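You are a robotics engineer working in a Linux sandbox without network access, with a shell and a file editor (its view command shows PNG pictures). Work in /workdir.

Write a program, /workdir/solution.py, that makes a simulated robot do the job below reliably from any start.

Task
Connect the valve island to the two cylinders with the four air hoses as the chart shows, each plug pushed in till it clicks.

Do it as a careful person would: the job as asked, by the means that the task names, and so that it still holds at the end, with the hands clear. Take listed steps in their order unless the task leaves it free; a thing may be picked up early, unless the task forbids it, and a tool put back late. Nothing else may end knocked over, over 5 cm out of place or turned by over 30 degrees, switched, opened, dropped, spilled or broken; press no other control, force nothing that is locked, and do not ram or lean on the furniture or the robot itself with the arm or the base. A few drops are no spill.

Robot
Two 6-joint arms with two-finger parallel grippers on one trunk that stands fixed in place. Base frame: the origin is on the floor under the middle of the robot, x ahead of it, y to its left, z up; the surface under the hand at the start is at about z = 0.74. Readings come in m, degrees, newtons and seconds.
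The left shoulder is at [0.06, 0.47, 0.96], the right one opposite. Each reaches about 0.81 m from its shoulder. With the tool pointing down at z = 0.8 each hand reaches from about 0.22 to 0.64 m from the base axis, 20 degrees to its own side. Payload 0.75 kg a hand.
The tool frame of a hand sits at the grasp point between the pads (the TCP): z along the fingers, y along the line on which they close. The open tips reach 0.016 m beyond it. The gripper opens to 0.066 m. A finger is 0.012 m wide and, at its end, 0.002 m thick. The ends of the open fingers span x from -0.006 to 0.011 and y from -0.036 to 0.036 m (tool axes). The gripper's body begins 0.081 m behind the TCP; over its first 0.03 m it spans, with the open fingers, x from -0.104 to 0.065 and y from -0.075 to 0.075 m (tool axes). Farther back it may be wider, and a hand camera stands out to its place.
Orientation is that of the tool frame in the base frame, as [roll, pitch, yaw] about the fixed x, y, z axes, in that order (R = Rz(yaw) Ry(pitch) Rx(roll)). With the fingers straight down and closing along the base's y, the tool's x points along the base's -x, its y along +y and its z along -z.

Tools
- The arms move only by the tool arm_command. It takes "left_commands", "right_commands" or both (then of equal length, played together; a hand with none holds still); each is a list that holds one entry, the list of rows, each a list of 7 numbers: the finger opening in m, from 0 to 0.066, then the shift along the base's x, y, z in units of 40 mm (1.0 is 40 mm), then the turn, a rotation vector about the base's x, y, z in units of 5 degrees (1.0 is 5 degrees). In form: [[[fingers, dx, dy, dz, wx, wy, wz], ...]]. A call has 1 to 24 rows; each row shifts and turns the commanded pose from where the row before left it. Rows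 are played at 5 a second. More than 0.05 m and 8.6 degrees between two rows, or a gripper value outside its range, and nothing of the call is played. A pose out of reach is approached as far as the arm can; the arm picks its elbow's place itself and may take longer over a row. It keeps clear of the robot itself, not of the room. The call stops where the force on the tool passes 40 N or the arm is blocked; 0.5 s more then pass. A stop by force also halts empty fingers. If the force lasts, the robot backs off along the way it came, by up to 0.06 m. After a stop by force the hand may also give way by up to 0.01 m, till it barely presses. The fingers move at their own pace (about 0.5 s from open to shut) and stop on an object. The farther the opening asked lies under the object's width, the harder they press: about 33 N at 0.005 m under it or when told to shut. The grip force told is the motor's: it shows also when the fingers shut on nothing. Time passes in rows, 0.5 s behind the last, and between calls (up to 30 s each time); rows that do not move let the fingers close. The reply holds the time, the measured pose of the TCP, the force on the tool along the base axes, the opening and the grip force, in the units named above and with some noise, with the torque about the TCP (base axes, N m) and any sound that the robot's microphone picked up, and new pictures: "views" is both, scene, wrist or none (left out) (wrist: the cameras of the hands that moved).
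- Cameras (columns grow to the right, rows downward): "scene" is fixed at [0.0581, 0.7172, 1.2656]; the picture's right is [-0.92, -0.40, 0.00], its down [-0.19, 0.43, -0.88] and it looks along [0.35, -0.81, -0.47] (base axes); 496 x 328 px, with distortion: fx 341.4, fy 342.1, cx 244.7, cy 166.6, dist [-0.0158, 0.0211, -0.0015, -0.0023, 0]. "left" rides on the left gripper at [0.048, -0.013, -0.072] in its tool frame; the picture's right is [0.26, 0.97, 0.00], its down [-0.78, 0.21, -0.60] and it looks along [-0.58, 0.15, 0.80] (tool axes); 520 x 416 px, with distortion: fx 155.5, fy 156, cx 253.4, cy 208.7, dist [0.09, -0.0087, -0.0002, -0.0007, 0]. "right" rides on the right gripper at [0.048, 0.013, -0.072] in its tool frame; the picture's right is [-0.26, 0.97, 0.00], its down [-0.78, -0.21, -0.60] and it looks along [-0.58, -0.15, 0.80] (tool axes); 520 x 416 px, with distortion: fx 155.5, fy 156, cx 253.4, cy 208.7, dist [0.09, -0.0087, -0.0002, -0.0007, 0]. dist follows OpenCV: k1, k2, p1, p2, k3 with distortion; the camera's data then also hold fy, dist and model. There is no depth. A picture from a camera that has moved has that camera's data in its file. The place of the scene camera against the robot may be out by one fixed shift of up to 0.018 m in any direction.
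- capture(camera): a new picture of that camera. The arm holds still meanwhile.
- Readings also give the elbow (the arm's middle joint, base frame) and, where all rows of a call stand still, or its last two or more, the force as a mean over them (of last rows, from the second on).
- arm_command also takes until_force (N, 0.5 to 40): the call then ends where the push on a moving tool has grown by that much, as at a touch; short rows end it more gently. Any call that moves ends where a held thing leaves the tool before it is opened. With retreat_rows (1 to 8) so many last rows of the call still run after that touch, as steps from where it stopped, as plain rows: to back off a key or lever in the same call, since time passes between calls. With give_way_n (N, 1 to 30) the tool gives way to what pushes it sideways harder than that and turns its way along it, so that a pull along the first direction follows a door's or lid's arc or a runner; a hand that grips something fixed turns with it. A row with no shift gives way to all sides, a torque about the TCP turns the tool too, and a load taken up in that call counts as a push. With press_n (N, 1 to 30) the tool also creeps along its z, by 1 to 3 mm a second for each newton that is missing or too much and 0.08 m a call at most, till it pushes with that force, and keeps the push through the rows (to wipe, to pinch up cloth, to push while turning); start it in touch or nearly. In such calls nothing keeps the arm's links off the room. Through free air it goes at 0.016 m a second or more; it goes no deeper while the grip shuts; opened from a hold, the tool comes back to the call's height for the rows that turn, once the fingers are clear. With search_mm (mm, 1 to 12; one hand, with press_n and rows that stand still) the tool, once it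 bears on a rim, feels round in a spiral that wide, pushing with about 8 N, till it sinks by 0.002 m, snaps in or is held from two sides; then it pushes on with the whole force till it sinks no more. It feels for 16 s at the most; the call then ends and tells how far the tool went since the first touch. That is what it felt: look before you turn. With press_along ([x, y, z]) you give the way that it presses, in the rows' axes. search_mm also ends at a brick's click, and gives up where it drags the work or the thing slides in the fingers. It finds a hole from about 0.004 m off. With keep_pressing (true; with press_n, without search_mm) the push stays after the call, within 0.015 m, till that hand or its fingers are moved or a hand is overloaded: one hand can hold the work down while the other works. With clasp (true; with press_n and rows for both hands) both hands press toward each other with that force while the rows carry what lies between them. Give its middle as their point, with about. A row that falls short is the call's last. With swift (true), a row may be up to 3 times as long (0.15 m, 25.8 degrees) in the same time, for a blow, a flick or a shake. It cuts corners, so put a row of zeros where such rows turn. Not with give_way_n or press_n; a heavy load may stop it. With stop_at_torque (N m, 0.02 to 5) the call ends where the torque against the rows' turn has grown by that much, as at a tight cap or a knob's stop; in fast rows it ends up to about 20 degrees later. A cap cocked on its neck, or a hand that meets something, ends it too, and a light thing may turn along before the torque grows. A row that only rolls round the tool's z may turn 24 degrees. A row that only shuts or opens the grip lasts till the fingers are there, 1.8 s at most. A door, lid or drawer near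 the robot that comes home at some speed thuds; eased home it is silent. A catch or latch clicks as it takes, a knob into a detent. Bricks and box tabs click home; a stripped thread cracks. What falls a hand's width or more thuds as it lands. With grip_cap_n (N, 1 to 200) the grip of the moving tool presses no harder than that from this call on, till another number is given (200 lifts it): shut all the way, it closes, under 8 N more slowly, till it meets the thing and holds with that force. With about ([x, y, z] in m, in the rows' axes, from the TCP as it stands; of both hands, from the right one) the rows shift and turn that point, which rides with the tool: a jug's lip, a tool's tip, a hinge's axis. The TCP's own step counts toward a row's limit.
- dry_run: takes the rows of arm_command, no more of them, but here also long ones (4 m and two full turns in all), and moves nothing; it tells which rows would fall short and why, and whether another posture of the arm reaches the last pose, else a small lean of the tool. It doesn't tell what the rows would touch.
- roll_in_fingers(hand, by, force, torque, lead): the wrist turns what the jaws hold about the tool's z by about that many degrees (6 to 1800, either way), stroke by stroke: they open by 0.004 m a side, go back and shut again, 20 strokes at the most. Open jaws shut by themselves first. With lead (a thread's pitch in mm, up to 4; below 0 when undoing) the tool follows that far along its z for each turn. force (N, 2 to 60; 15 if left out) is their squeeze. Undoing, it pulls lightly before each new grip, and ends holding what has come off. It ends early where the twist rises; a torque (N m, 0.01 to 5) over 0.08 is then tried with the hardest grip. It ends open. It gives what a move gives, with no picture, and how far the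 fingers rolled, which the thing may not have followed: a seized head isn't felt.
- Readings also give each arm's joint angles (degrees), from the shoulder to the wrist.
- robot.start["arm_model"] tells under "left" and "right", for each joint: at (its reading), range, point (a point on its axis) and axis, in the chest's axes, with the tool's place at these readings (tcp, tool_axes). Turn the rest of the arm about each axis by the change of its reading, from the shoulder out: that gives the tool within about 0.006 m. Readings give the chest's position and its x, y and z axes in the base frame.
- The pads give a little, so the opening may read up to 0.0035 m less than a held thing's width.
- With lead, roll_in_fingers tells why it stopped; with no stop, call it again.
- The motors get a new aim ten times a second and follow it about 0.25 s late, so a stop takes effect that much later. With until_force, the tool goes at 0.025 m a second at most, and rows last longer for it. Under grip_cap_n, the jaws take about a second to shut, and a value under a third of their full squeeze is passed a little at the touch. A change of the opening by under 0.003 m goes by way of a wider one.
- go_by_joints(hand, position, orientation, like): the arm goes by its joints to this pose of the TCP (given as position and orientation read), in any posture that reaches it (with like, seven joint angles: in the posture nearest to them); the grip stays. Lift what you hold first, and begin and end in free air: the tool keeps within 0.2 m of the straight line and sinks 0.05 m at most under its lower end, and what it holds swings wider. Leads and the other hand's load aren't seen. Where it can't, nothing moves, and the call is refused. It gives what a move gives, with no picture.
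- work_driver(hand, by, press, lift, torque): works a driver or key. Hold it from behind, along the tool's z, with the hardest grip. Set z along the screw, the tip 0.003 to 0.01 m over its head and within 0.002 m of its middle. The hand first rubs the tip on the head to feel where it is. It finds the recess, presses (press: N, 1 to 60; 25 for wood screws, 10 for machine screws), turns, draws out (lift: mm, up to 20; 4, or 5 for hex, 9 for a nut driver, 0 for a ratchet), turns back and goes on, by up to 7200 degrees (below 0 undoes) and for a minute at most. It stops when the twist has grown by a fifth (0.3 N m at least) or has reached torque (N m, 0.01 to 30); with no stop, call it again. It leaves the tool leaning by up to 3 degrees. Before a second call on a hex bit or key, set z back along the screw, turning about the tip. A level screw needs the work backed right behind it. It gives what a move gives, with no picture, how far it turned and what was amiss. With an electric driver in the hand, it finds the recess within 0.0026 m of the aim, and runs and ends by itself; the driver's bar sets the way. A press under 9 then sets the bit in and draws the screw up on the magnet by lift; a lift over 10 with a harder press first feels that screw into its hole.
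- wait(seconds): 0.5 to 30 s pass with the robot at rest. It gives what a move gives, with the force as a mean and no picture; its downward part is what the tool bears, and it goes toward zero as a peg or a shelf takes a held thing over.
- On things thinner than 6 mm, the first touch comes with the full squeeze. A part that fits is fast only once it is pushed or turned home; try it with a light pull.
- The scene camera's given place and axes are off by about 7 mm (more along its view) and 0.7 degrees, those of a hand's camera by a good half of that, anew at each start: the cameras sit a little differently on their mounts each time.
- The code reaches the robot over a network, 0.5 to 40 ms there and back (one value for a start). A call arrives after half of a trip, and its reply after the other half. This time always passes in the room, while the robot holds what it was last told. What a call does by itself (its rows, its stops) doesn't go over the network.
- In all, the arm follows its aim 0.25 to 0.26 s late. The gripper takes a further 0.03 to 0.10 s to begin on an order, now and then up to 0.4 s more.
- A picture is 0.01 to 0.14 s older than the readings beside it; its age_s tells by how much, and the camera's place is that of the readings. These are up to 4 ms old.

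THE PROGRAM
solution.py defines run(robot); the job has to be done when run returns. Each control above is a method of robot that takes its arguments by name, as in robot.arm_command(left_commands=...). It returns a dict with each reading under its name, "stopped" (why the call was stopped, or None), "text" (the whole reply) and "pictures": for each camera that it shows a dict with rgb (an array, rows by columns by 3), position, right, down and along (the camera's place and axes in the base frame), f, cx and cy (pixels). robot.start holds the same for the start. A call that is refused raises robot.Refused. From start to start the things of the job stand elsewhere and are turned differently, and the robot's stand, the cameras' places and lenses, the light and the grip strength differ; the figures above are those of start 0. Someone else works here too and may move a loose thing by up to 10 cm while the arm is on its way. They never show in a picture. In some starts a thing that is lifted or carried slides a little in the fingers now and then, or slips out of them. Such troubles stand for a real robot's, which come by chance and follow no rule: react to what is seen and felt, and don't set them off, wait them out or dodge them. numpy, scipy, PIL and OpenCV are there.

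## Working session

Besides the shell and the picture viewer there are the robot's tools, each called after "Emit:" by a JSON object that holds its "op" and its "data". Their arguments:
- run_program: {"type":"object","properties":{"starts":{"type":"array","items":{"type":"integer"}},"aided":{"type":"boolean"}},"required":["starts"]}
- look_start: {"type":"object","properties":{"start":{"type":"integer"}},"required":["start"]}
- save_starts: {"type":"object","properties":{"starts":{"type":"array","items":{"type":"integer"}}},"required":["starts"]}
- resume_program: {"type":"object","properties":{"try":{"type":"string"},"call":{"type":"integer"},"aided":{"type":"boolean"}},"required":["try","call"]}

Start 0 reads:
time_s: 0.0
left_position: [0.322, 0.1452, 1.0086]
left_orientation: [179.3, -0.5, 179.8]
left_contact_force: [-0.4, 0.5, 0.0]
left_moment: [0.01, 0.02, 0.0]
left_grip_width: 0.0659
left_gripper_force: 0.0
left_joint angles: [51.1, 12.3, 0.0, 83.8, 0.0, 84.8, 50.9]
left_elbow: [0.137, 0.375, 1.2399]
right_position: [0.3231, -0.1411, 1.0091]
right_orientation: [-179.3, -0.5, -179.7]
right_contact_force: [0.0, 0.1, 0.0]
right_moment: [-0.03, -0.01, 0.0]
right_grip_width: 0.0659
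right_gripper_force: 0.0
right_joint angles: [51.4, 13.0, 0.0, 82.7, 0.0, 85.1, 51.0]
right_elbow: [0.1379, -0.3719, 1.239]
chest position: [-0.0001, 0.0002, 0.9599]
chest axes: [[1.0, -0.0002, 0.0], [0.0002, 1.0, 0.0], [0.0, 0.0, 1.0]]
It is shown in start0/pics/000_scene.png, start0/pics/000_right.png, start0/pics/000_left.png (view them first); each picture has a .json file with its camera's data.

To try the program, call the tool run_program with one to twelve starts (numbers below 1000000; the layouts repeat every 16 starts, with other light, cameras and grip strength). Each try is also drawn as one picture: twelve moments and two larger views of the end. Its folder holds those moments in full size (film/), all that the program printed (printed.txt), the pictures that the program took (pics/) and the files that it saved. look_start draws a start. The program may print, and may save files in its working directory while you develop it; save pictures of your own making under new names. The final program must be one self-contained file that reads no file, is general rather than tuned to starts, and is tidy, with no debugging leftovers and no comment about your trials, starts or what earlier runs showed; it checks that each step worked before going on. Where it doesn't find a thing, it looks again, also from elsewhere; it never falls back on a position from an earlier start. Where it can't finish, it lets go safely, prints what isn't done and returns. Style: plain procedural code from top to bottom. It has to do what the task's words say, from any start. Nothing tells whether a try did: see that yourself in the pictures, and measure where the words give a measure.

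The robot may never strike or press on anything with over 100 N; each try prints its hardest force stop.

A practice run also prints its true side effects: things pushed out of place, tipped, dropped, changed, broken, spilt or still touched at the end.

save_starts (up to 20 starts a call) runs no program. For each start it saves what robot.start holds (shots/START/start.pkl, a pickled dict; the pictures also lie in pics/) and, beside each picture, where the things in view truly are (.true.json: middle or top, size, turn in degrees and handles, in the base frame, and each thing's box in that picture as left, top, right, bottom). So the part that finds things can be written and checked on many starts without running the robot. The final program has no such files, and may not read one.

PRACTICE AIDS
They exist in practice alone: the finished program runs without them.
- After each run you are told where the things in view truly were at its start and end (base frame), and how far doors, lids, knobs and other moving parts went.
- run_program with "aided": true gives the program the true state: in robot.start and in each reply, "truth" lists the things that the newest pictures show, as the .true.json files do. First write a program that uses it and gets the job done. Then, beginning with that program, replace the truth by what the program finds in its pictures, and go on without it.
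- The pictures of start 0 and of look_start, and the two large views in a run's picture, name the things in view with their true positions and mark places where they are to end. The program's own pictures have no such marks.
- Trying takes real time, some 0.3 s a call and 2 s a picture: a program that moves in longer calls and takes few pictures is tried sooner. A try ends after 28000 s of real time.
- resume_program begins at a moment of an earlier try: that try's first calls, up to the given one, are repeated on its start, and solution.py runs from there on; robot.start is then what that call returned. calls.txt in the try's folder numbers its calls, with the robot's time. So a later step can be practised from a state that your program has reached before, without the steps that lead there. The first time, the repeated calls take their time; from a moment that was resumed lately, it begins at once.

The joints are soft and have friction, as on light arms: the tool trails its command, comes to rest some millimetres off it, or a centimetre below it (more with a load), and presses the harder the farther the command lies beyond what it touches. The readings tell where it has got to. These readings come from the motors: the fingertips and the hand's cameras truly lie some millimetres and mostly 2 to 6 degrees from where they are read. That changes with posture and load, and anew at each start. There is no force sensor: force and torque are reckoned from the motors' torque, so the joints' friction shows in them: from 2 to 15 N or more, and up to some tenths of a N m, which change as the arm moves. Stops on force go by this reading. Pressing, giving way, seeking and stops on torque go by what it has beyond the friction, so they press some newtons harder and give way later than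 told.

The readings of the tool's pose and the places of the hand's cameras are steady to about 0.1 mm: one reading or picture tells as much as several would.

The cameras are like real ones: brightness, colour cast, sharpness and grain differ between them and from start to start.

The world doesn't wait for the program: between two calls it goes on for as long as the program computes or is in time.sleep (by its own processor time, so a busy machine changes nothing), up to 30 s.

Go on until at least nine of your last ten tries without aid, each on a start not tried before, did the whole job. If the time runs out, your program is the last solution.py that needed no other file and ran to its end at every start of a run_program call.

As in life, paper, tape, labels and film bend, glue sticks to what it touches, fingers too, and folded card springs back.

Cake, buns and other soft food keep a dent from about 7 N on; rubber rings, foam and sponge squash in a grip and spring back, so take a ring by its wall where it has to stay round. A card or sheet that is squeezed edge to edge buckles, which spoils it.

```bash
cd /workdir; ls -laR . | head -50; cat start0/pics/*.json; nproc; free -g; python3 -c "import cv2, numpy, scipy; print(cv2.__version__, numpy.__version__, scipy.__version__)"; pip list 2>/dev/null
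```

```text
.:
total 16
drwxr-xr-x  4 agent agent 4096 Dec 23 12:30 .
drwxr-xr-x 22 root  root  4096 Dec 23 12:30 ..
drwxr-xr-x  2 agent agent 4096 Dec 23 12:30 pics
drwxr-xr-x  3 agent agent 4096 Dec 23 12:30 start0

./pics:
total 8
drwxr-xr-x 2 agent agent 4096 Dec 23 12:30 .
drwxr-xr-x 4 agent agent 4096 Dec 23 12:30 ..

./start0:
total 12
drwxr-xr-x 3 agent agent 4096 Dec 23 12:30 .
drwxr-xr-x 4 agent agent 4096 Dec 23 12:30 ..
drwxr-xr-x 2 agent agent 4096 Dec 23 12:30 pics

./start0/pics:
total 912
drwxr-xr-x 2 agent agent   4096 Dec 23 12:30 .
drwxr-xr-x 3 agent agent   4096 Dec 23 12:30 ..
-rw-r--r-- 1 agent agent    276 Jan  1  1970 000_left.json
-rw-r--r-- 1 agent agent 325182 Jan  1  1970 000_left.png
-rw-r--r-- 1 agent agent    279 Jan  1  1970 000_right.json
-rw-r--r-- 1 agent agent 316366 Jan  1  1970 000_right.png
-rw-r--r-- 1 agent agent    277 Jan  1  1970 000_scene.json
-rw-r--r-- 1 agent agent 263539 Jan  1  1970 000_scene.png
{"position": [0.2737, 0.1317, 1.0817], "right": [-0.2517, 0.9677, 0.0144], "down": [0.7821, 0.1945, 0.5921], "along": [0.5702, 0.1603, -0.8057], "f": 155.5, "cx": 253.4, "cy": 208.7, "fy": 156.0, "dist": [0.09, -0.0087, -0.0002, -0.0007, 0], "model": "radial", "age_s": 0.025}{"position": [0.2754, -0.1284, 1.0815], "right": [0.2526, 0.9675, -0.0137], "down": [0.7817, -0.1957, 0.5921], "along": [0.5702, -0.1602, -0.8058], "f": 155.5, "cx": 253.4, "cy": 208.7, "fy": 156.0, "dist": [0.09, -0.0087, -0.0002, -0.0007, 0], "model": "radial", "age_s": 0.042}{"position": [0.0581, 0.7172, 1.2656], "right": [-0.9186, -0.3952, 0.0], "down": [-0.187, 0.4347, -0.881], "along": [0.3482, -0.8092, -0.4732], "f": 341.4, "cx": 244.7, "cy": 166.6, "fy": 342.1, "dist": [-0.0158, 0.0211, -0.0015, -0.0023, 0], "model": "radial", "age_s": 0.042}2
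               total        used        free      shared  buff/cache   available
Mem:               3           0           3           0           0           3
Swap:              0           0           0
4.12.0 2.3.5 1.16.1
```

View /workdir/start0/pics/000_scene.png

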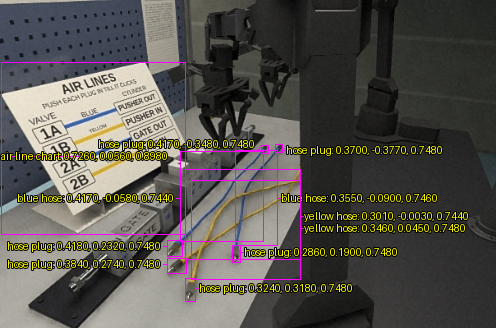

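View /workdir/start0/pics/000_right.png

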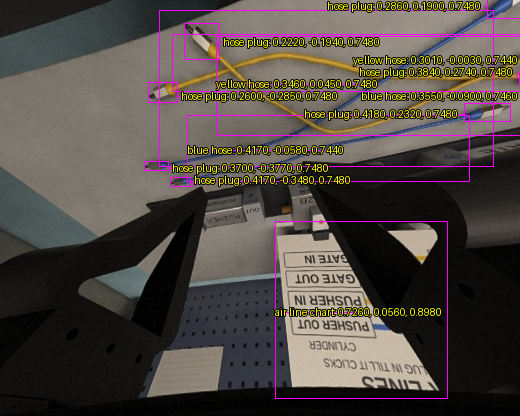

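View /workdir/start0/pics/000_left.png

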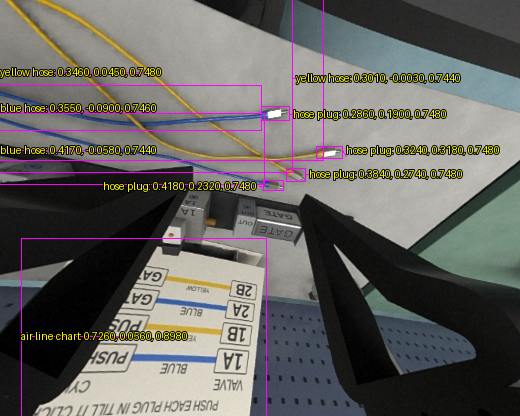

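Emit:
{"op": "save_starts", "data": {"starts": [0,1,2,3,4,5,6,7,8,9,10,11,12,13,14,15]}}

```text
shots/0: start.pkl, pics/000_scene.true.json, pics/000_right.true.json, pics/000_left.true.json
shots/1: start.pkl, pics/000_scene.true.json, pics/000_right.true.json, pics/000_left.true.json
shots/2: start.pkl, pics/000_scene.true.json, pics/000_right.true.json, pics/000_left.true.json
shots/3: start.pkl, pics/000_scene.true.json, pics/000_right.true.json, pics/000_left.true.json
shots/4: start.pkl, pics/000_scene.true.json, pics/000_right.true.json, pics/000_left.true.json
shots/5: start.pkl, pics/000_scene.true.json, pics/000_right.true.json, pics/000_left.true.json
shots/6: start.pkl, pics/000_scene.true.json, pics/000_right.true.json, pics/000_left.true.json
shots/7: start.pkl, pics/000_scene.true.json, pics/000_right.true.json, pics/000_left.true.json
shots/8: start.pkl, pics/000_scene.true.json, pics/000_right.true.json, pics/000_left.true.json
shots/9: start.pkl, pics/000_scene.true.json, pics/000_right.true.json, pics/000_left.true.json
shots/10: start.pkl, pics/000_scene.true.json, pics/000_right.true.json, pics/000_left.true.json
shots/11: start.pkl, pics/000_scene.true.json, pics/000_right.true.json, pics/000_left.true.json
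shots/12: start.pkl, pics/000_scene.true.json, pics/000_right.true.json, pics/000_left.true.json
shots/13: start.pkl, pics/000_scene.true.json, pics/000_right.true.json, pics/000_left.true.json
shots/14: start.pkl, pics/000_scene.true.json, pics/000_right.true.json, pics/000_left.true.json
shots/15: start.pkl, pics/000_scene.true.json, pics/000_right.true.json, pics/000_left.true.json
```

```bash
cd /workdir; ls -R shots/0; cat shots/0/pics/000_scene.true.json; echo; python3 -c "
import pickle
d=pickle.load(open('shots/0/start.pkl','rb'))
for k,v in d.items():
    if k=='pictures':
        for c,p in v.items():
            print(c,{kk:(vv if kk!='rgb' else vv.shape) for kk,vv in p.items()})
    else: print(k,':',v)
"
```

```text
shots/0:
pics
start.pkl

shots/0/pics:
000_left.json
000_left.png
000_left.true.json
000_right.json
000_right.png
000_right.true.json
000_scene.json
000_scene.png
000_scene.true.json
{"time_s": 0.0, "things": [{"name": "blue hose", "centre": [0.417, -0.058, 0.744], "corners": [[0.417, -0.325, 0.748], [0.418, 0.209, 0.748], [0.418, 0.209, 0.748], [0.417, -0.325, 0.748]], "top_z": 0.748, "box": [180, 151, 263, 241]}, {"name": "hose plug", "centre": [0.418, 0.232, 0.748], "size": [0.018, 0.016, 0.048], "yaw": 0.0, "tilt": 90, "foot_top_z": [0.74, 0.756], "box": [167, 240, 182, 256]}, {"name": "hose plug", "centre": [0.417, -0.348, 0.748], "size": [0.018, 0.016, 0.048], "yaw": 180.0, "tilt": 90, "foot_top_z": [0.74, 0.756], "box": [261, 145, 268, 153]}, {"name": "yellow hose", "centre": [0.346, 0.045, 0.748], "corners": [[0.332, 0.296, 0.749], [0.332, 0.296, 0.749], [0.239, -0.178, 0.749], [0.239, -0.178, 0.749]], "top_z": 0.75, "box": [191, 180, 300, 279]}, {"name": "hose plug", "centre": [0.324, 0.318, 0.748], "size": [0.018, 0.016, 0.048], "yaw":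 20.0, "tilt": 88, "foot_top_z": [0.739, 0.757], "box": [185, 278, 195, 301]}, {"name": "hose plug", "centre": [0.222, -0.194, 0.748], "size": [0.018, 0.016, 0.048], "yaw": 133.0, "tilt": 88, "foot_top_z": [0.74, 0.757]}, {"name": "blue hose", "centre": [0.355, -0.09, 0.746], "corners": [[0.372, -0.354, 0.747], [0.294, 0.168, 0.748], [0.294, 0.168, 0.748], [0.372, -0.354, 0.747]], "top_z": 0.751, "box": [235, 150, 277, 245]}, {"name": "hose plug", "centre": [0.286, 0.19, 0.748], "size": [0.018, 0.016, 0.048], "yaw": 21.0, "tilt": 90, "foot_top_z": [0.736, 0.759], "box": [232, 245, 240, 262]}, {"name": "hose plug", "centre": [0.37, -0.377, 0.748], "size": [0.018, 0.016, 0.048], "yaw": 171.0, "tilt": 92, "foot_top_z": [0.736, 0.761], "box": [275, 144, 282, 152]}, {"name": "yellow hose", "centre": [0.301, -0.003, 0.744], "corners": [[0.378, 0.252, 0.748], [0.378, 0.252, 0.748], [0.258, -0.262, 0.748], [0.258, -0.262, 0.748]], "top_z": 0.748, "box": [185, 169, 300, 259]}, {"name": "hose plug", "centre": [0.384, 0.274, 0.748], "size": [0.018, 0.016, 0.048], "yaw": -14.0, "tilt": 91, "foot_top_z": [0.74, 0.756], "box": [167, 258, 186, 273]}, {"name": "hose plug", "centre": [0.26, -0.285, 0.748], "size": [0.018, 0.016, 0.048], "yaw": -177.0, "tilt": 90, "foot_top_z": [0.74, 0.756]}, {"name": "air line chart", "centre": [0.726, 0.056, 0.898], "size": [0.42, 0.193, 0.315], "yaw": -97.0, "tilt": 0, "foot_top_z": [0.74, 1.055], "box": [1, 62, 185, 234]}]}
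stopped : None
text : time_s: 0.0
left_position: [0.322, 0.1452, 1.0086]
left_orientation: [179.3, -0.5, 179.8]
left_contact_force: [-0.4, 0.5, 0.0]
left_moment: [0.01, 0.02, 0.0]
left_grip_width: 0.0659
left_gripper_force: 0.0
left_joint angles: [51.1, 12.3, 0.0, 83.8, 0.0, 84.8, 50.9]
left_elbow: [0.137, 0.375, 1.2399]
right_position: [0.3231, -0.1411, 1.0091]
right_orientation: [-179.3, -0.5, -179.7]
right_contact_force: [0.0, 0.1, 0.0]
right_moment: [-0.03, -0.01, 0.0]
right_grip_width: 0.0659
right_gripper_force: 0.0
right_joint angles: [51.4, 13.0, 0.0, 82.7, 0.0, 85.1, 51.0]
right_elbow: [0.1379, -0.3719, 1.239]
chest position: [-0.0001, 0.0002, 0.9599]
chest axes: [[1.0, -0.0002, 0.0], [0.0002, 1.0, 0.0], [0.0, 0.0, 1.0]]
time_s : 0.0
left_position : [0.322, 0.1452, 1.0086]
left_orientation : [179.3, -0.5, 179.8]
left_contact_force : [-0.4, 0.5, 0.0]
left_moment : [0.01, 0.02, 0.0]
left_grip_width : 0.0659
left_gripper_force : 0.0
left_joint angles : [51.1, 12.3, 0.0, 83.8, 0.0, 84.8, 50.9]
left_elbow : [0.137, 0.375, 1.2399]
right_position : [0.3231, -0.1411, 1.0091]
right_orientation : [-179.3, -0.5, -179.7]
right_contact_force : [0.0, 0.1, 0.0]
right_moment : [-0.03, -0.01, 0.0]
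right_grip_width : 0.0659
right_gripper_force : 0.0
right_joint angles : [51.4, 13.0, 0.0, 82.7, 0.0, 85.1, 51.0]
right_elbow : [0.1379, -0.3719, 1.239]
chest position : [-0.0001, 0.0002, 0.9599]
chest axes : [[1.0, -0.0002, 0.0], [0.0002, 1.0, 0.0], [0.0, 0.0, 1.0]]
scene {'position': array([0.0581, 0.7172, 1.2656]), 'right': array([-0.9186, -0.3952,  0.    ]), 'down': array([-0.187 ,  0.4347, -0.881 ]), 'along': array([ 0.3482, -0.8092, -0.4732]), 'f': 341.4, 'cx': 244.7, 'cy': 166.6, 'fy': 342.1, 'dist': array([-0.0158,  0.0211, -0.0015, -0.0023,  0.    ]), 'model': 'radial', 'age_s': 0.042, 'rgb': (328, 496, 3)}
right {'position': array([ 0.2754, -0.1284,  1.0815]), 'right': array([ 0.2526,  0.9675, -0.0137]), 'down': array([ 0.7817, -0.1957,  0.5921]), 'along': array([ 0.5702, -0.1602, -0.8058]), 'f': 155.5, 'cx': 253.4, 'cy': 208.7, 'fy': 156.0, 'dist': array([ 0.09  , -0.0087, -0.0002, -0.0007,  0.    ]), 'model': 'radial', 'age_s': 0.042, 'rgb': (416, 520, 3)}
left {'position': array([0.2737, 0.1317, 1.0817]), 'right': array([-0.2517,  0.9677,  0.0144]), 'down': array([0.7821, 0.1945, 0.5921]), 'along': array([ 0.5702,  0.1603, -0.8057]), 'f': 155.5, 'cx': 253.4, 'cy': 208.7, 'fy': 156.0, 'dist': array([ 0.09  , -0.0087, -0.0002, -0.0007,  0.    ]), 'model': 'radial', 'age_s': 0.025, 'rgb': (416, 520, 3)}
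arm_model : {'left': {'at': [51.13, 12.29, 0.0, 83.84, -0.05, 84.77, 50.92], 'range': [[-175.0, 175.0], [-104.0, 70.0], [0.0, 0.0], [2.0, 178.0], [-175.0, 175.0], [-105.0, 126.0], [-175.0, 175.0]], 'point': [[0.06, 0.47, -0.048], [0.06, 0.47, 0.0], [0.06, 0.47, 0.0], [0.1366, 0.375, 0.2805], [0.2613, 0.2202, 0.2591], [0.3237, 0.1427, 0.2484], [0.3228, 0.1441, 0.1437]], 'axis': [[0.0, 0.0, -1.0], [0.7786, 0.6275, 0.0], [0.0, 0.0, 0.0], [0.7786, 0.6275, 0.0], [-0.6239, 0.7742, 0.1067], [0.7787, 0.6274, 0.0008], [0.0092, -0.0126, 0.9999]], 'slides': [False, False, False, False, False, False, False], 'tcp': [0.322, 0.1453, 0.0487], 'tool_axes': [[-1.0, 0.0031, 0.0084], [0.0032, 0.9999, 0.0126], [-0.0084, 0.0126, -0.9999]]}, 'right': {'at': [51.35, 13.02, 0.0, 82.73, 0.0, 85.09, 51.02], 'range': [[-175.0, 175.0], [-104.0, 70.0], [0.0, 0.0], [2.0, 178.0], [-175.0, 175.0], [-105.0, 126.0], [-175.0, 175.0]], 'point': [[0.06, -0.47, -0.048], [0.06, -0.47, 0.0], [0.06, -0.47, 0.0], [0.1384, -0.3719, 0.2789], [0.2627, -0.2165, 0.2589], [0.3249, -0.1388, 0.2488], [0.3239, -0.14, 0.1441]], 'axis': [[0.0, 0.0, 1.0], [-0.781, 0.6245, 0.0], [0.0, 0.0, 0.0], [-0.781, 0.6245, 0.0], [0.6214, 0.7771, -0.1001], [-0.781, 0.6245, -0.0001], [-0.0091, -0.0115, -0.9999]], 'slides': [False, False, False, False, False, False, False], 'tcp': [0.3231, -0.1411, 0.0491], 'tool_axes': [[-1.0, -0.0049, 0.0083], [-0.005, 0.9999, -0.0114], [-0.0083, -0.0115, -0.9999]]}}
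```

```bash
cd /workdir; mkdir -p v; python3 -c "
import pickle,cv2,numpy as np
ims=[]
for s in range(16):
    d=pickle.load(open(f'shots/{s}/start.pkl','rb'))
    ims.append(d['pictures']['scene']['rgb'][:,:,::-1])
    print(s,d['pictures']['scene']['position'],d['pictures']['scene']['along'],d['pictures']['scene']['f'],d['pictures']['left']['f'],d['pictures']['left']['dist'], d['left_position'])
cv2.imwrite('v/scenes.png',np.vstack([np.hstack(ims[i*4:i*4+4]) for i in range(4)]))
cv2.imwrite('v/s0.png',cv2.resize(ims[0],None,fx=3,fy=3,interpolation=cv2.INTER_CUBIC))
"
```

```text
0 [0.0581 0.7172 1.2656] [ 0.3482 -0.8092 -0.4732] 341.4 155.5 [ 0.09   -0.0087 -0.0002 -0.0007  0.    ] [0.322, 0.1452, 1.0086]
1 [0.2153 0.8614 1.0974] [ 0.1208 -0.9551 -0.2705] 366.6 155.5 [ 0.09   -0.0087 -0.0002 -0.0007  0.    ] [0.3127, 0.1637, 1.0723]
2 [0.0315 0.8847 1.1293] [ 0.3946 -0.8721 -0.2895] 388.2 155.5 [ 0.09   -0.0087 -0.0002 -0.0007  0.    ] [0.2625, 0.1217, 1.0837]
3 [ 0.1382 -0.7158  1.1402] [ 0.2786  0.9091 -0.3097] 374.3 155.5 [ 0.09   -0.0087 -0.0002 -0.0007  0.    ] [0.2969, 0.1924, 1.0902]
4 [ 0.1082 -0.7669  1.2697] [ 0.3832  0.7835 -0.4892] 429.6 155.5 [ 0.09   -0.0087 -0.0002 -0.0007  0.    ] [0.3348, 0.1106, 1.0081]
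5 [ 0.0957 -0.7255  1.2396] [ 0.3448  0.8394 -0.42  ] 365.4 155.5 [ 0.09   -0.0087 -0.0002 -0.0007  0.    ] [0.2924, 0.2002, 1.1054]
6 [0.1014 0.8313 1.1757] [ 0.3384 -0.8603 -0.3812] 333.6 155.5 [ 0.09   -0.0087 -0.0002 -0.0007  0.    ] [0.2643, 0.1183, 1.0698]
7 [ 0.1018 -0.734   1.0734] [ 0.3554  0.9062 -0.2292] 386.7 155.5 [ 0.09   -0.0087 -0.0002 -0.0007  0.    ] [0.3093, 0.1712, 1.0823]
8 [0.0841 0.8417 1.2007] [ 0.2639 -0.8777 -0.3999] 343.2 155.5 [ 0.09   -0.0087 -0.0002 -0.0007  0.    ] [0.3516, 0.2253, 1.0797]
9 [0.0266 0.8631 1.0759] [ 0.4701 -0.8456 -0.2531] 429.6 155.5 [ 0.09   -0.0087 -0.0002 -0.0007  0.    ] [0.3584, 0.2145, 1.0087]
10 [0.1517 0.8625 1.2829] [ 0.2584 -0.8383 -0.4801] 343.3 155.5 [ 0.09   -0.0087 -0.0002 -0.0007  0.    ] [0.2991, 0.1886, 1.1088]
11 [ 0.1809 -0.9017  1.1977] [ 0.2572  0.8885 -0.38  ] 360.1 155.5 [ 0.09   -0.0087 -0.0002 -0.0007  0.    ] [0.282, 0.0617, 1.0614]
12 [0.0762 0.7724 1.0687] [ 0.3968 -0.8889 -0.229 ] 378.6 155.5 [ 0.09   -0.0087 -0.0002 -0.0007  0.    ] [0.3302, 0.1248, 1.0083]
13 [ 0.0281 -0.7337  1.2524] [ 0.4082  0.7991 -0.4413] 361.3 155.5 [ 0.09   -0.0087 -0.0002 -0.0007  0.    ] [0.3292, 0.1283, 1.0089]
14 [0.0965 0.6918 1.2095] [ 0.2768 -0.8762 -0.3945] 360.5 155.5 [ 0.09   -0.0087 -0.0002 -0.0007  0.    ] [0.2809, 0.065, 1.0502]
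15 [ 0.0917 -0.8404  1.0773] [ 0.3173  0.9157 -0.2467] 373.1 155.5 [ 0.09   -0.0087 -0.0002 -0.0007  0.    ] [0.2701, 0.103, 1.0726]
```

View /workdir/v/scenes.png

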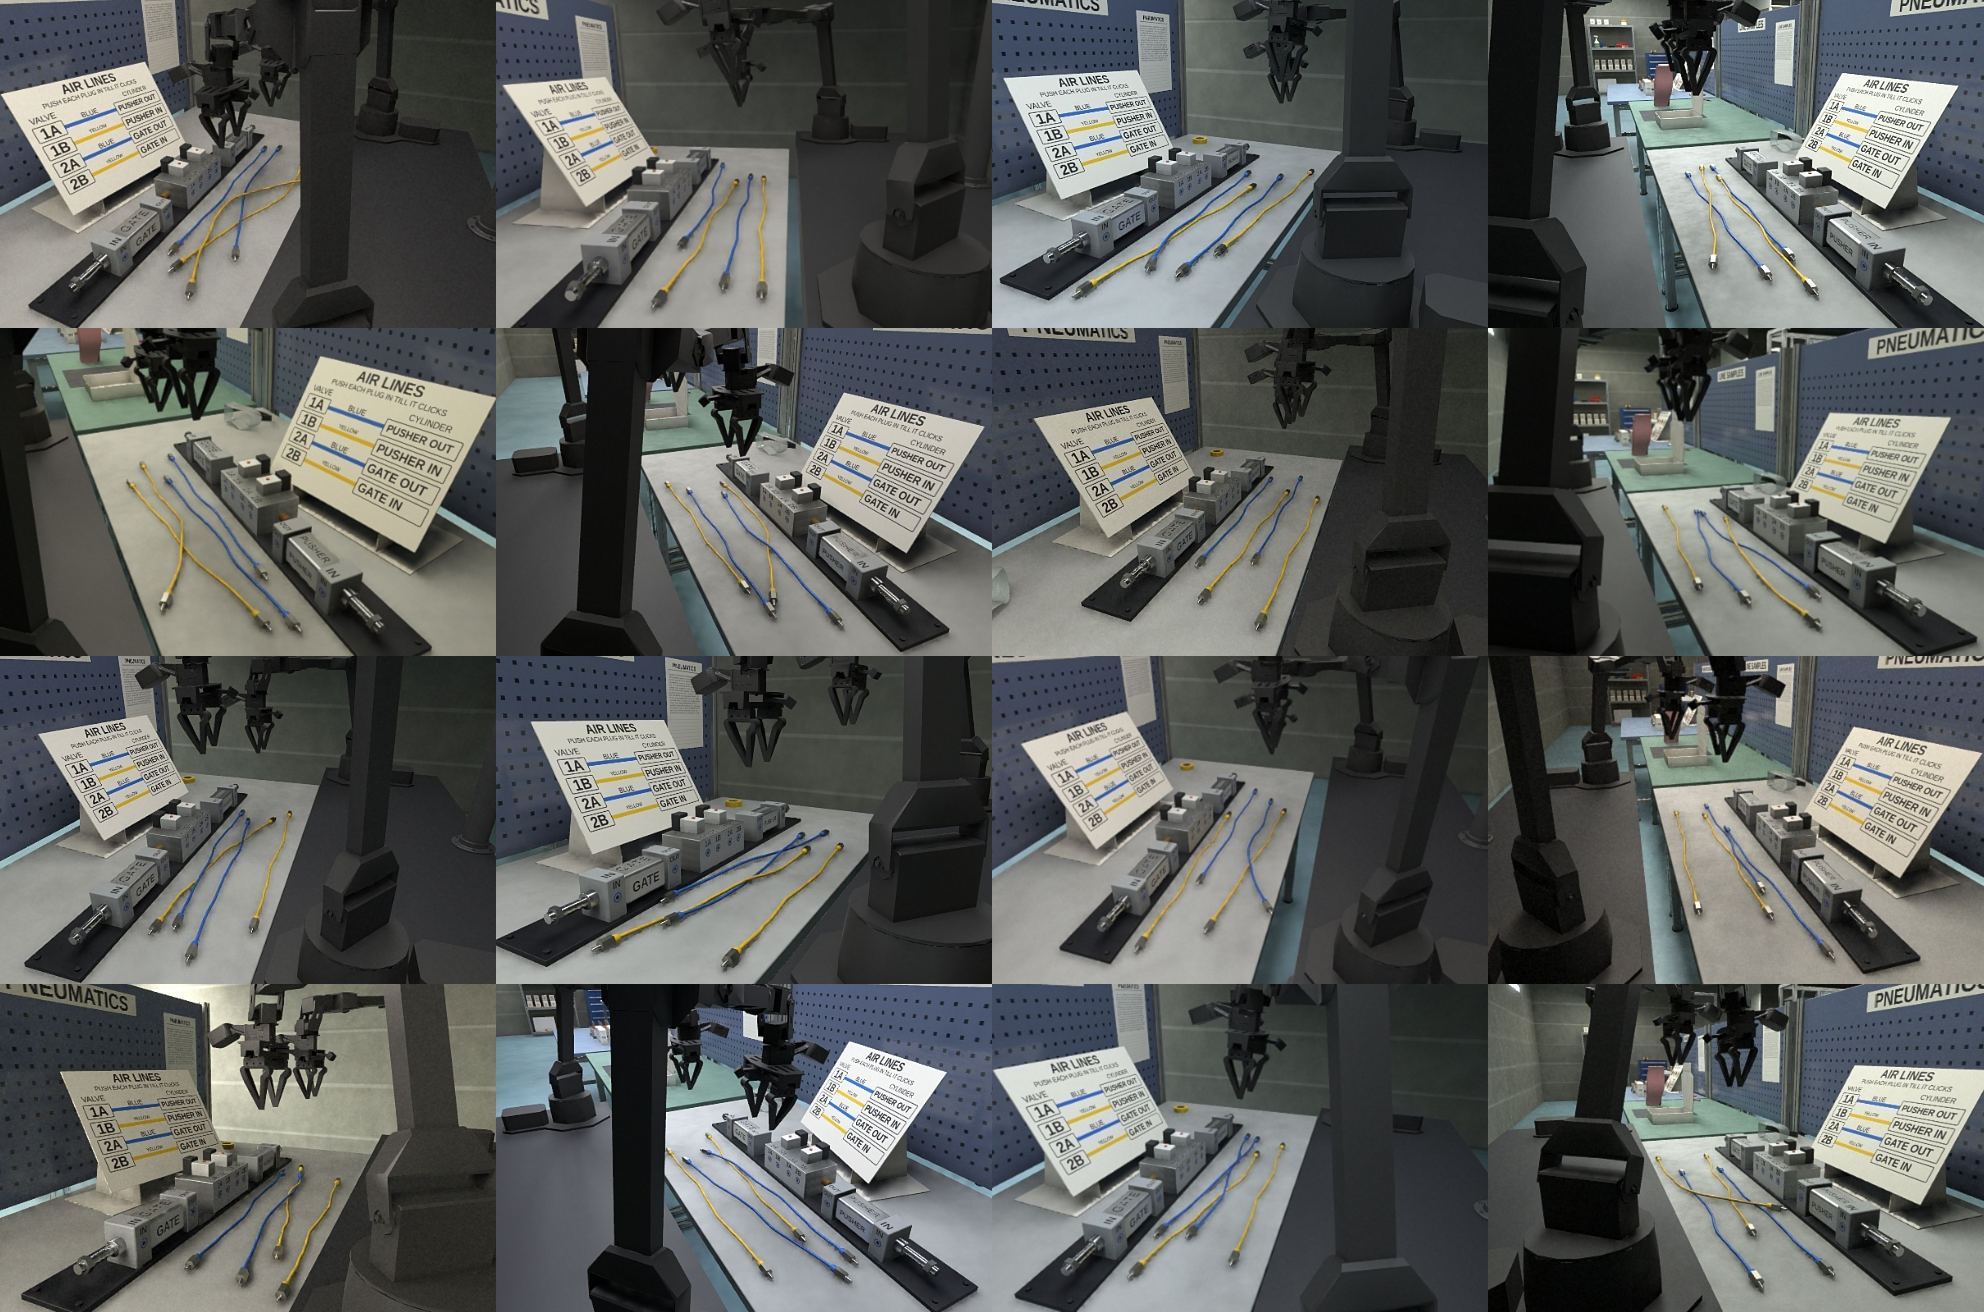

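View /workdir/v/s0.png

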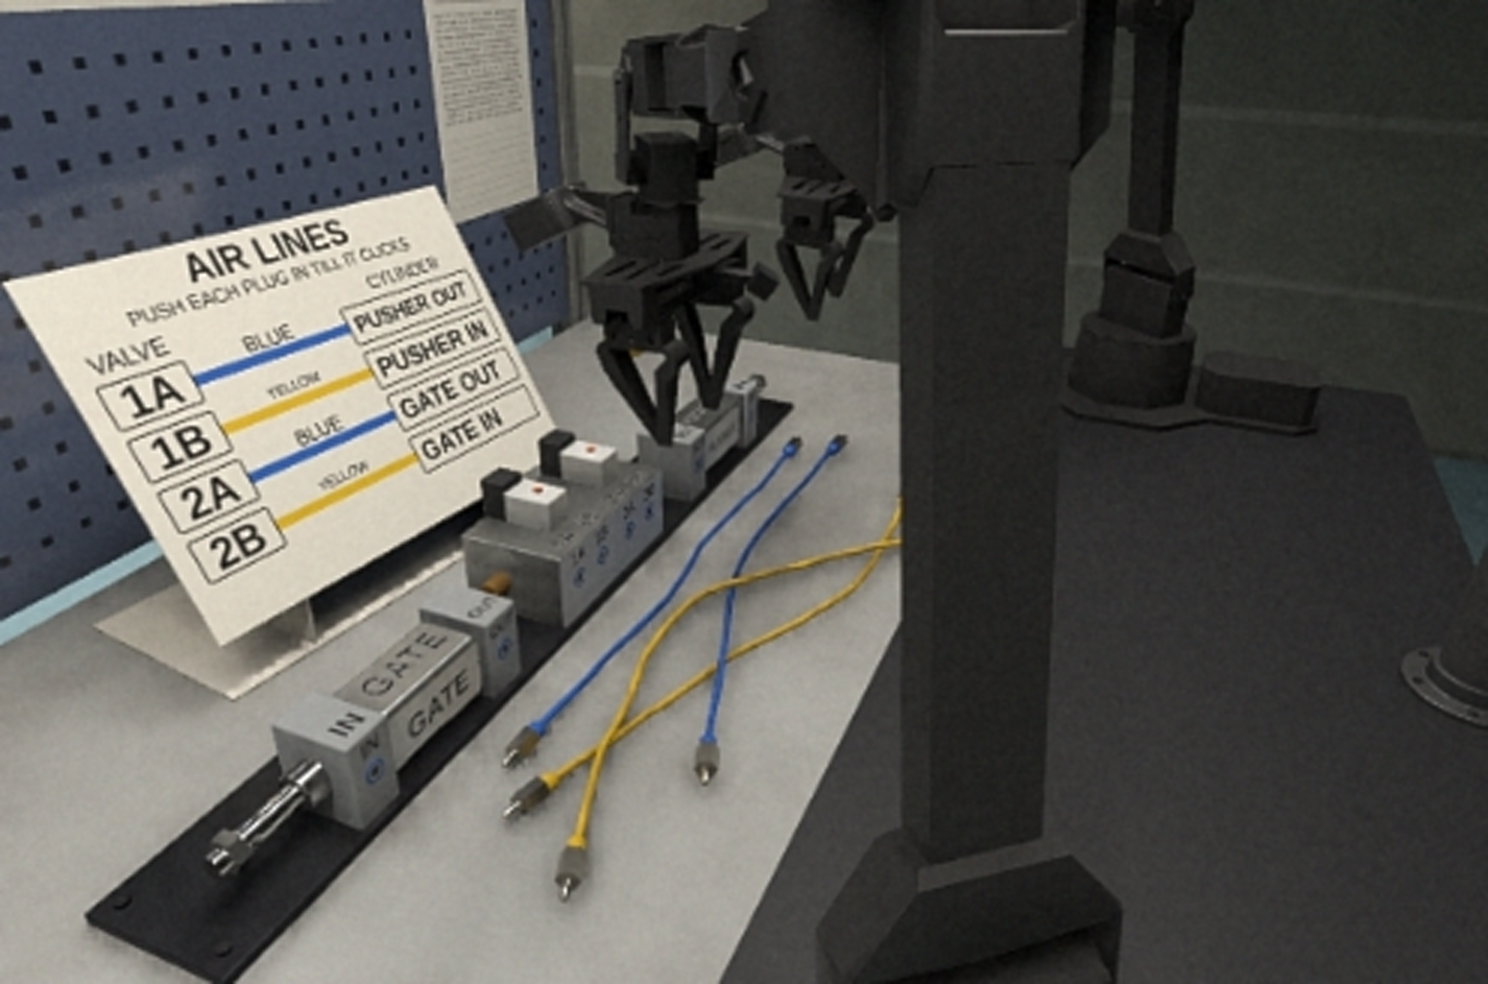

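```bash
cd /workdir; python3 -c "
import json,glob
for s in range(16):
    seen={}
    for c in ['scene','left','right']:
        t=json.load(open(f'shots/{s}/pics/000_{c}.true.json'))
        for th in t['things']:
            seen[(th['name'],tuple(th['centre']))]=th
    print('---',s)
    for k,th in seen.items():
        if 'hose' in k[0] and 'plug' not in k[0]: continue
        print('  ',k[0],th['centre'],th.get('yaw'),th.get('tilt'),th.get('foot_top_z'), th.get('size') if 'plug' not in k[0] else '')
"
```

```text
--- 0
   hose plug [0.418, 0.232, 0.748] 0.0 90 [0.74, 0.756] 
   hose plug [0.417, -0.348, 0.748] 180.0 90 [0.74, 0.756] 
   hose plug [0.324, 0.318, 0.748] 20.0 88 [0.739, 0.757] 
   hose plug [0.222, -0.194, 0.748] 133.0 88 [0.74, 0.757] 
   hose plug [0.286, 0.19, 0.748] 21.0 90 [0.736, 0.759] 
   hose plug [0.37, -0.377, 0.748] 171.0 92 [0.736, 0.761] 
   hose plug [0.384, 0.274, 0.748] -14.0 91 [0.74, 0.756] 
   hose plug [0.26, -0.285, 0.748] -177.0 90 [0.74, 0.756] 
   air line chart [0.726, 0.056, 0.898] -97.0 0 [0.74, 1.055] [0.42, 0.193, 0.315]
--- 1
   hose plug [0.41, 0.19, 0.748] -5.0 90 [0.74, 0.756] 
   hose plug [0.432, -0.388, 0.748] -175.0 90 [0.74, 0.756] 
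   hose plug [0.394, 0.372, 0.748] -5.0 90 [0.74, 0.756] 
   hose plug [0.357, -0.206, 0.748] 176.0 90 [0.74, 0.756] 
   hose plug [0.302, 0.313, 0.748] 2.0 90 [0.74, 0.756] 
   hose plug [0.32, -0.266, 0.748] -178.0 90 [0.74, 0.756] 
   hose plug [0.238, 0.33, 0.748] 4.0 90 [0.74, 0.756] 
   hose plug [0.277, -0.249, 0.748] -176.0 90 [0.74, 0.756] 
   air line chart [0.732, -0.072, 0.898] -91.0 0 [0.74, 1.055] [0.42, 0.193, 0.315]
--- 2
   hose plug [0.422, 0.371, 0.748] 18.0 87 [0.739, 0.757] 
   hose plug [0.469, -0.205, 0.748] -179.0 90 [0.74, 0.756] 
   hose plug [0.476, 0.479, 0.748] -3.0 90 [0.74, 0.756] 
   hose plug [0.41, -0.097, 0.748] 174.0 90 [0.74, 0.756] 
   hose plug [0.36, 0.362, 0.748] 1.0 90 [0.74, 0.756] 
   hose plug [0.365, -0.218, 0.748] -179.0 90 [0.74, 0.756] 
   hose plug [0.331, 0.268, 0.748] -4.0 90 [0.74, 0.756] 
   hose plug [0.291, -0.31, 0.748] 176.0 90 [0.74, 0.756] 
--- 3
   hose plug [0.441, 0.432, 0.748] 1.0 90 [0.74, 0.756] 
   hose plug [0.443, -0.149, 0.748] -180.0 90 [0.74, 0.756] 
   hose plug [0.433, 0.325, 0.748] 0.0 90 [0.74, 0.756] 
   hose plug [0.432, -0.255, 0.748] -180.0 90 [0.74, 0.756] 
   hose plug [0.348, 0.386, 0.748] 0.0 90 [0.74, 0.756] 
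   hose plug [0.375, -0.193, 0.748] -177.0 90 [0.74, 0.756] 
   hose plug [0.405, 0.439, 0.748] -10.0 90 [0.74, 0.756] 
   hose plug [0.295, -0.13, 0.748] 163.0 90 [0.74, 0.756] 
--- 4
   hose plug [0.426, 0.382, 0.748] 0.0 90 [0.74, 0.756] 
   hose plug [0.422, -0.198, 0.748] 180.0 90 [0.74, 0.756] 
   hose plug [0.337, 0.362, 0.748] -1.0 90 [0.74, 0.756] 
   hose plug [0.237, -0.194, 0.748] 147.0 90 [0.74, 0.756] 
   hose plug [0.374, 0.246, 0.748] 3.0 90 [0.74, 0.756] 
   hose plug [0.409, -0.333, 0.748] -177.0 90 [0.74, 0.756] 
   hose plug [0.281, 0.265, 0.748] 7.0 90 [0.74, 0.756] 
   hose plug [0.367, -0.309, 0.748] -172.0 90 [0.74, 0.756] 
--- 5
   hose plug [0.447, 0.263, 0.748] -6.0 90 [0.74, 0.756] 
   hose plug [0.451, -0.316, 0.748] 180.0 90 [0.74, 0.756] 
   hose plug [0.472, 0.337, 0.748] 9.0 90 [0.74, 0.756] 
   hose plug [0.371, -0.221, 0.748] 156.0 90 [0.74, 0.756] 
   hose plug [0.352, 0.33, 0.748] 0.0 90 [0.74, 0.756] 
   hose plug [0.349, -0.25, 0.748] 179.0 90 [0.74, 0.756] 
   hose plug [0.3, 0.407, 0.748] 3.0 90 [0.74, 0.756] 
   hose plug [0.33, -0.172, 0.748] -177.0 90 [0.74, 0.756] 
--- 6
   hose plug [0.428, 0.263, 0.748] 0.0 90 [0.74, 0.756] 
   hose plug [0.431, -0.317, 0.748] -180.0 90 [0.74, 0.756] 
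   hose plug [0.367, 0.365, 0.748] -2.0 90 [0.74, 0.756] 
   hose plug [0.342, -0.214, 0.748] 177.0 90 [0.74, 0.756] 
   hose plug [0.314, 0.21, 0.748] 1.0 90 [0.74, 0.756] 
   hose plug [0.328, -0.37, 0.748] -179.0 90 [0.74, 0.756] 
   hose plug [0.244, 0.389, 0.748] -1.0 90 [0.74, 0.756] 
   hose plug [0.237, -0.191, 0.748] 179.0 90 [0.74, 0.756] 
--- 7
   hose plug [0.44, 0.364, 0.748] -7.0 90 [0.74, 0.756] 
   hose plug [0.476, -0.21, 0.748] 179.0 90 [0.74, 0.756] 
   hose plug [0.486, 0.283, 0.748] -9.0 91 [0.736, 0.76] 
   hose plug [0.423, -0.291, 0.748] 179.0 91 [0.736, 0.76] 
   hose plug [0.427, 0.389, 0.748] -13.0 90 [0.74, 0.756] 
   hose plug [0.352, -0.184, 0.748] 180.0 90 [0.74, 0.756] 
   hose plug [0.342, 0.472, 0.748] -3.0 90 [0.74, 0.756] 
   hose plug [0.288, -0.106, 0.748] 175.0 90 [0.74, 0.756] 
--- 8
   hose plug [0.377, 0.348, 0.748] 10.0 90 [0.74, 0.756] 
   hose plug [0.424, -0.228, 0.748] 179.0 90 [0.74, 0.756] 
   hose plug [0.412, 0.372, 0.748] 0.0 90 [0.736, 0.759] 
   hose plug [0.309, -0.196, 0.748] 163.0 90 [0.736, 0.759] 
   hose plug [0.317, 0.412, 0.748] 6.0 90 [0.736, 0.759] 
   hose plug [0.384, -0.164, 0.748] -171.0 88 [0.736, 0.761] 
   hose plug [0.231, 0.311, 0.748] 3.0 90 [0.74, 0.756] 
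   hose plug [0.265, -0.268, 0.748] -177.0 90 [0.74, 0.756] 
   air line chart [0.749, -0.047, 0.898] -96.0 0 [0.74, 1.055] [0.42, 0.193, 0.315]
--- 9
   hose plug [0.501, 0.268, 0.748] 1.0 91 [0.736, 0.76] 
   hose plug [0.393, -0.3, 0.748] 169.0 90 [0.736, 0.76] 
   hose plug [0.479, 0.444, 0.748] -7.0 90 [0.74, 0.756] 
   hose plug [0.383, -0.127, 0.748] 179.0 90 [0.74, 0.756] 
   hose plug [0.442, 0.337, 0.748] -5.0 92 [0.736, 0.761] 
   hose plug [0.441, -0.241, 0.748] -180.0 90 [0.736, 0.759] 
   hose plug [0.3, 0.387, 0.748] 2.0 90 [0.74, 0.756] 
   hose plug [0.318, -0.193, 0.748] -178.0 90 [0.74, 0.756] 
--- 10
   hose plug [0.444, 0.24, 0.748] 0.0 90 [0.74, 0.756] 
   hose plug [0.449, -0.34, 0.748] -180.0 90 [0.74, 0.756] 
   hose plug [0.479, 0.464, 0.748] 1.0 90 [0.74, 0.756] 
   hose plug [0.486, -0.116, 0.748] -179.0 90 [0.74, 0.756] 
   hose plug [0.262, 0.289, 0.748] 33.0 90 [0.74, 0.756] 
   hose plug [0.371, -0.267, 0.748] -178.0 90 [0.74, 0.756] 
   hose plug [0.367, 0.381, 0.748] -6.0 90 [0.74, 0.756] 
   hose plug [0.311, -0.197, 0.748] 175.0 90 [0.74, 0.756] 
--- 11
   hose plug [0.444, 0.122, 0.748] 1.0 90 [0.74, 0.756] 
   hose plug [0.476, -0.457, 0.748] -176.0 90 [0.74, 0.756] 
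   hose plug [0.399, 0.252, 0.748] 2.0 90 [0.74, 0.756] 
   hose plug [0.415, -0.327, 0.748] -178.0 90 [0.74, 0.756] 
   hose plug [0.424, 0.347, 0.748] 1.0 90 [0.74, 0.756] 
   hose plug [0.432, -0.233, 0.748] -179.0 90 [0.74, 0.756] 
   hose plug [0.307, 0.306, 0.748] -3.0 90 [0.74, 0.756] 
   hose plug [0.278, -0.273, 0.748] 177.0 90 [0.74, 0.756] 
--- 12
   hose plug [0.399, 0.29, 0.748] 3.0 90 [0.74, 0.756] 
   hose plug [0.434, -0.289, 0.748] -177.0 90 [0.74, 0.756] 
   hose plug [0.28, 0.199, 0.748] 13.0 90 [0.74, 0.756] 
   hose plug [0.399, -0.366, 0.748] -164.0 90 [0.74, 0.756] 
   hose plug [0.305, 0.296, 0.748] 19.0 92 [0.736, 0.761] 
   hose plug [0.372, -0.277, 0.755] 176.0 96 [0.741, 0.769] 
   hose plug [0.234, 0.31, 0.748] 3.0 90 [0.74, 0.756] 
   hose plug [0.263, -0.27, 0.748] -177.0 90 [0.74, 0.756] 
   air line chart [0.732, -0.046, 0.898] -100.0 0 [0.74, 1.055] [0.42, 0.193, 0.315]
--- 13
   hose plug [0.403, 0.219, 0.748] 24.0 87 [0.739, 0.757] 
   hose plug [0.474, -0.352, 0.748] -177.0 90 [0.74, 0.756] 
   hose plug [0.459, 0.329, 0.748] -2.0 90 [0.74, 0.756] 
   hose plug [0.427, -0.251, 0.748] 178.0 90 [0.74, 0.756] 
   hose plug [0.329, 0.191, 0.748] 10.0 90 [0.74, 0.756] 
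   hose plug [0.43, -0.38, 0.748] -170.0 90 [0.74, 0.756] 
   hose plug [0.303, 0.275, 0.748] 1.0 90 [0.74, 0.756] 
   hose plug [0.311, -0.305, 0.748] -179.0 90 [0.74, 0.756] 
--- 14
   hose plug [0.434, 0.137, 0.748] -3.0 91 [0.736, 0.76] 
   hose plug [0.373, -0.44, 0.748] 177.0 90 [0.736, 0.759] 
   hose plug [0.419, 0.256, 0.748] -5.0 90 [0.74, 0.756] 
   hose plug [0.342, -0.317, 0.748] -178.0 90 [0.74, 0.756] 
   hose plug [0.371, 0.121, 0.748] -6.0 90 [0.74, 0.756] 
   hose plug [0.411, -0.456, 0.748] -179.0 90 [0.74, 0.756] 
   hose plug [0.263, 0.17, 0.748] 2.0 90 [0.74, 0.756] 
   hose plug [0.278, -0.41, 0.748] -178.0 90 [0.74, 0.756] 
--- 15
   hose plug [0.399, 0.201, 0.748] 0.0 90 [0.74, 0.756] 
   hose plug [0.402, -0.38, 0.748] -180.0 90 [0.74, 0.756] 
   hose plug [0.399, 0.362, 0.748] -6.0 90 [0.74, 0.756] 
   hose plug [0.337, -0.214, 0.748] 174.0 90 [0.74, 0.756] 
   hose plug [0.282, 0.207, 0.748] 0.0 90 [0.74, 0.756] 
   hose plug [0.282, -0.373, 0.748] -179.0 90 [0.74, 0.756] 
   hose plug [0.238, 0.383, 0.748] -1.0 90 [0.74, 0.756] 
   hose plug [0.434, -0.127, 0.748] -132.0 88 [0.739, 0.757] 
   air line chart [0.749, -0.097, 0.898] -88.0 0 [0.74, 1.055] [0.42, 0.193, 0.315]
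```

Emit:
{"op": "look_start", "data": {"start": 9}}

```text
time_s: 0.0
left_position: [0.3584, 0.2145, 1.0087]
left_orientation: [179.4, -0.6, 179.9]
left_contact_force: [0.4, 0.2, -0.9]
left_moment: [0.04, 0.02, 0.01]
left_grip_width: 0.066
left_gripper_force: 0.2
left_joint angles: [40.6, 7.6, 0.0, 90.2, 0.0, 83.1, 40.4]
left_elbow: [0.135, 0.406, 1.249]
right_position: [0.2819, -0.0603, 1.0693]
right_orientation: [-179.2, -0.5, -179.7]
right_contact_force: [-0.5, 0.6, -0.5]
right_moment: [0.02, -0.02, -0.03]
right_grip_width: 0.066
right_gripper_force: 0.1
right_joint angles: [61.5, 23.6, 0.0, 55.2, 0.1, 102.1, 61.2]
right_elbow: [0.1431, -0.3158, 1.2109]
chest position: [0.0001, -0.0001, 0.9601]
chest axes: [[1.0, 0.0, 0.0], [0.0, 1.0, 0.0], [0.0, 0.0, 1.0]]
pictures: runs/002_start9/pics/000_scene.png, runs/002_start9/pics/000_right.png, runs/002_start9/pics/000_left.png
```

View /workdir/runs/002_start9/pics/000_scene.png

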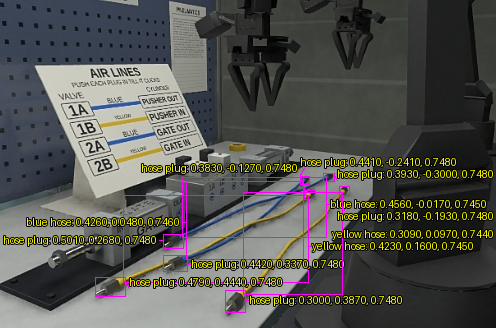

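```bash
cd /workdir; python3 -c "
import pickle,cv2,numpy as np
for s in [9,2,11]:
    d=pickle.load(open(f'shots/{s}/start.pkl','rb'))
    cv2.imwrite(f'v/s{s}.png',cv2.resize(d['pictures']['scene']['rgb'][:,:,::-1],None,fx=3.5,fy=3.5,interpolation=cv2.INTER_CUBIC))
d=pickle.load(open(f'shots/9/start.pkl','rb'))
cv2.imwrite('v/w9.png',cv2.resize(np.hstack([d['pictures'][c]['rgb'][::-1,::-1,::-1] for c in ('left','right')]),None,fx=1.8,fy=1.8,interpolation=cv2.INTER_CUBIC))
"
```

```text
(no output)
```

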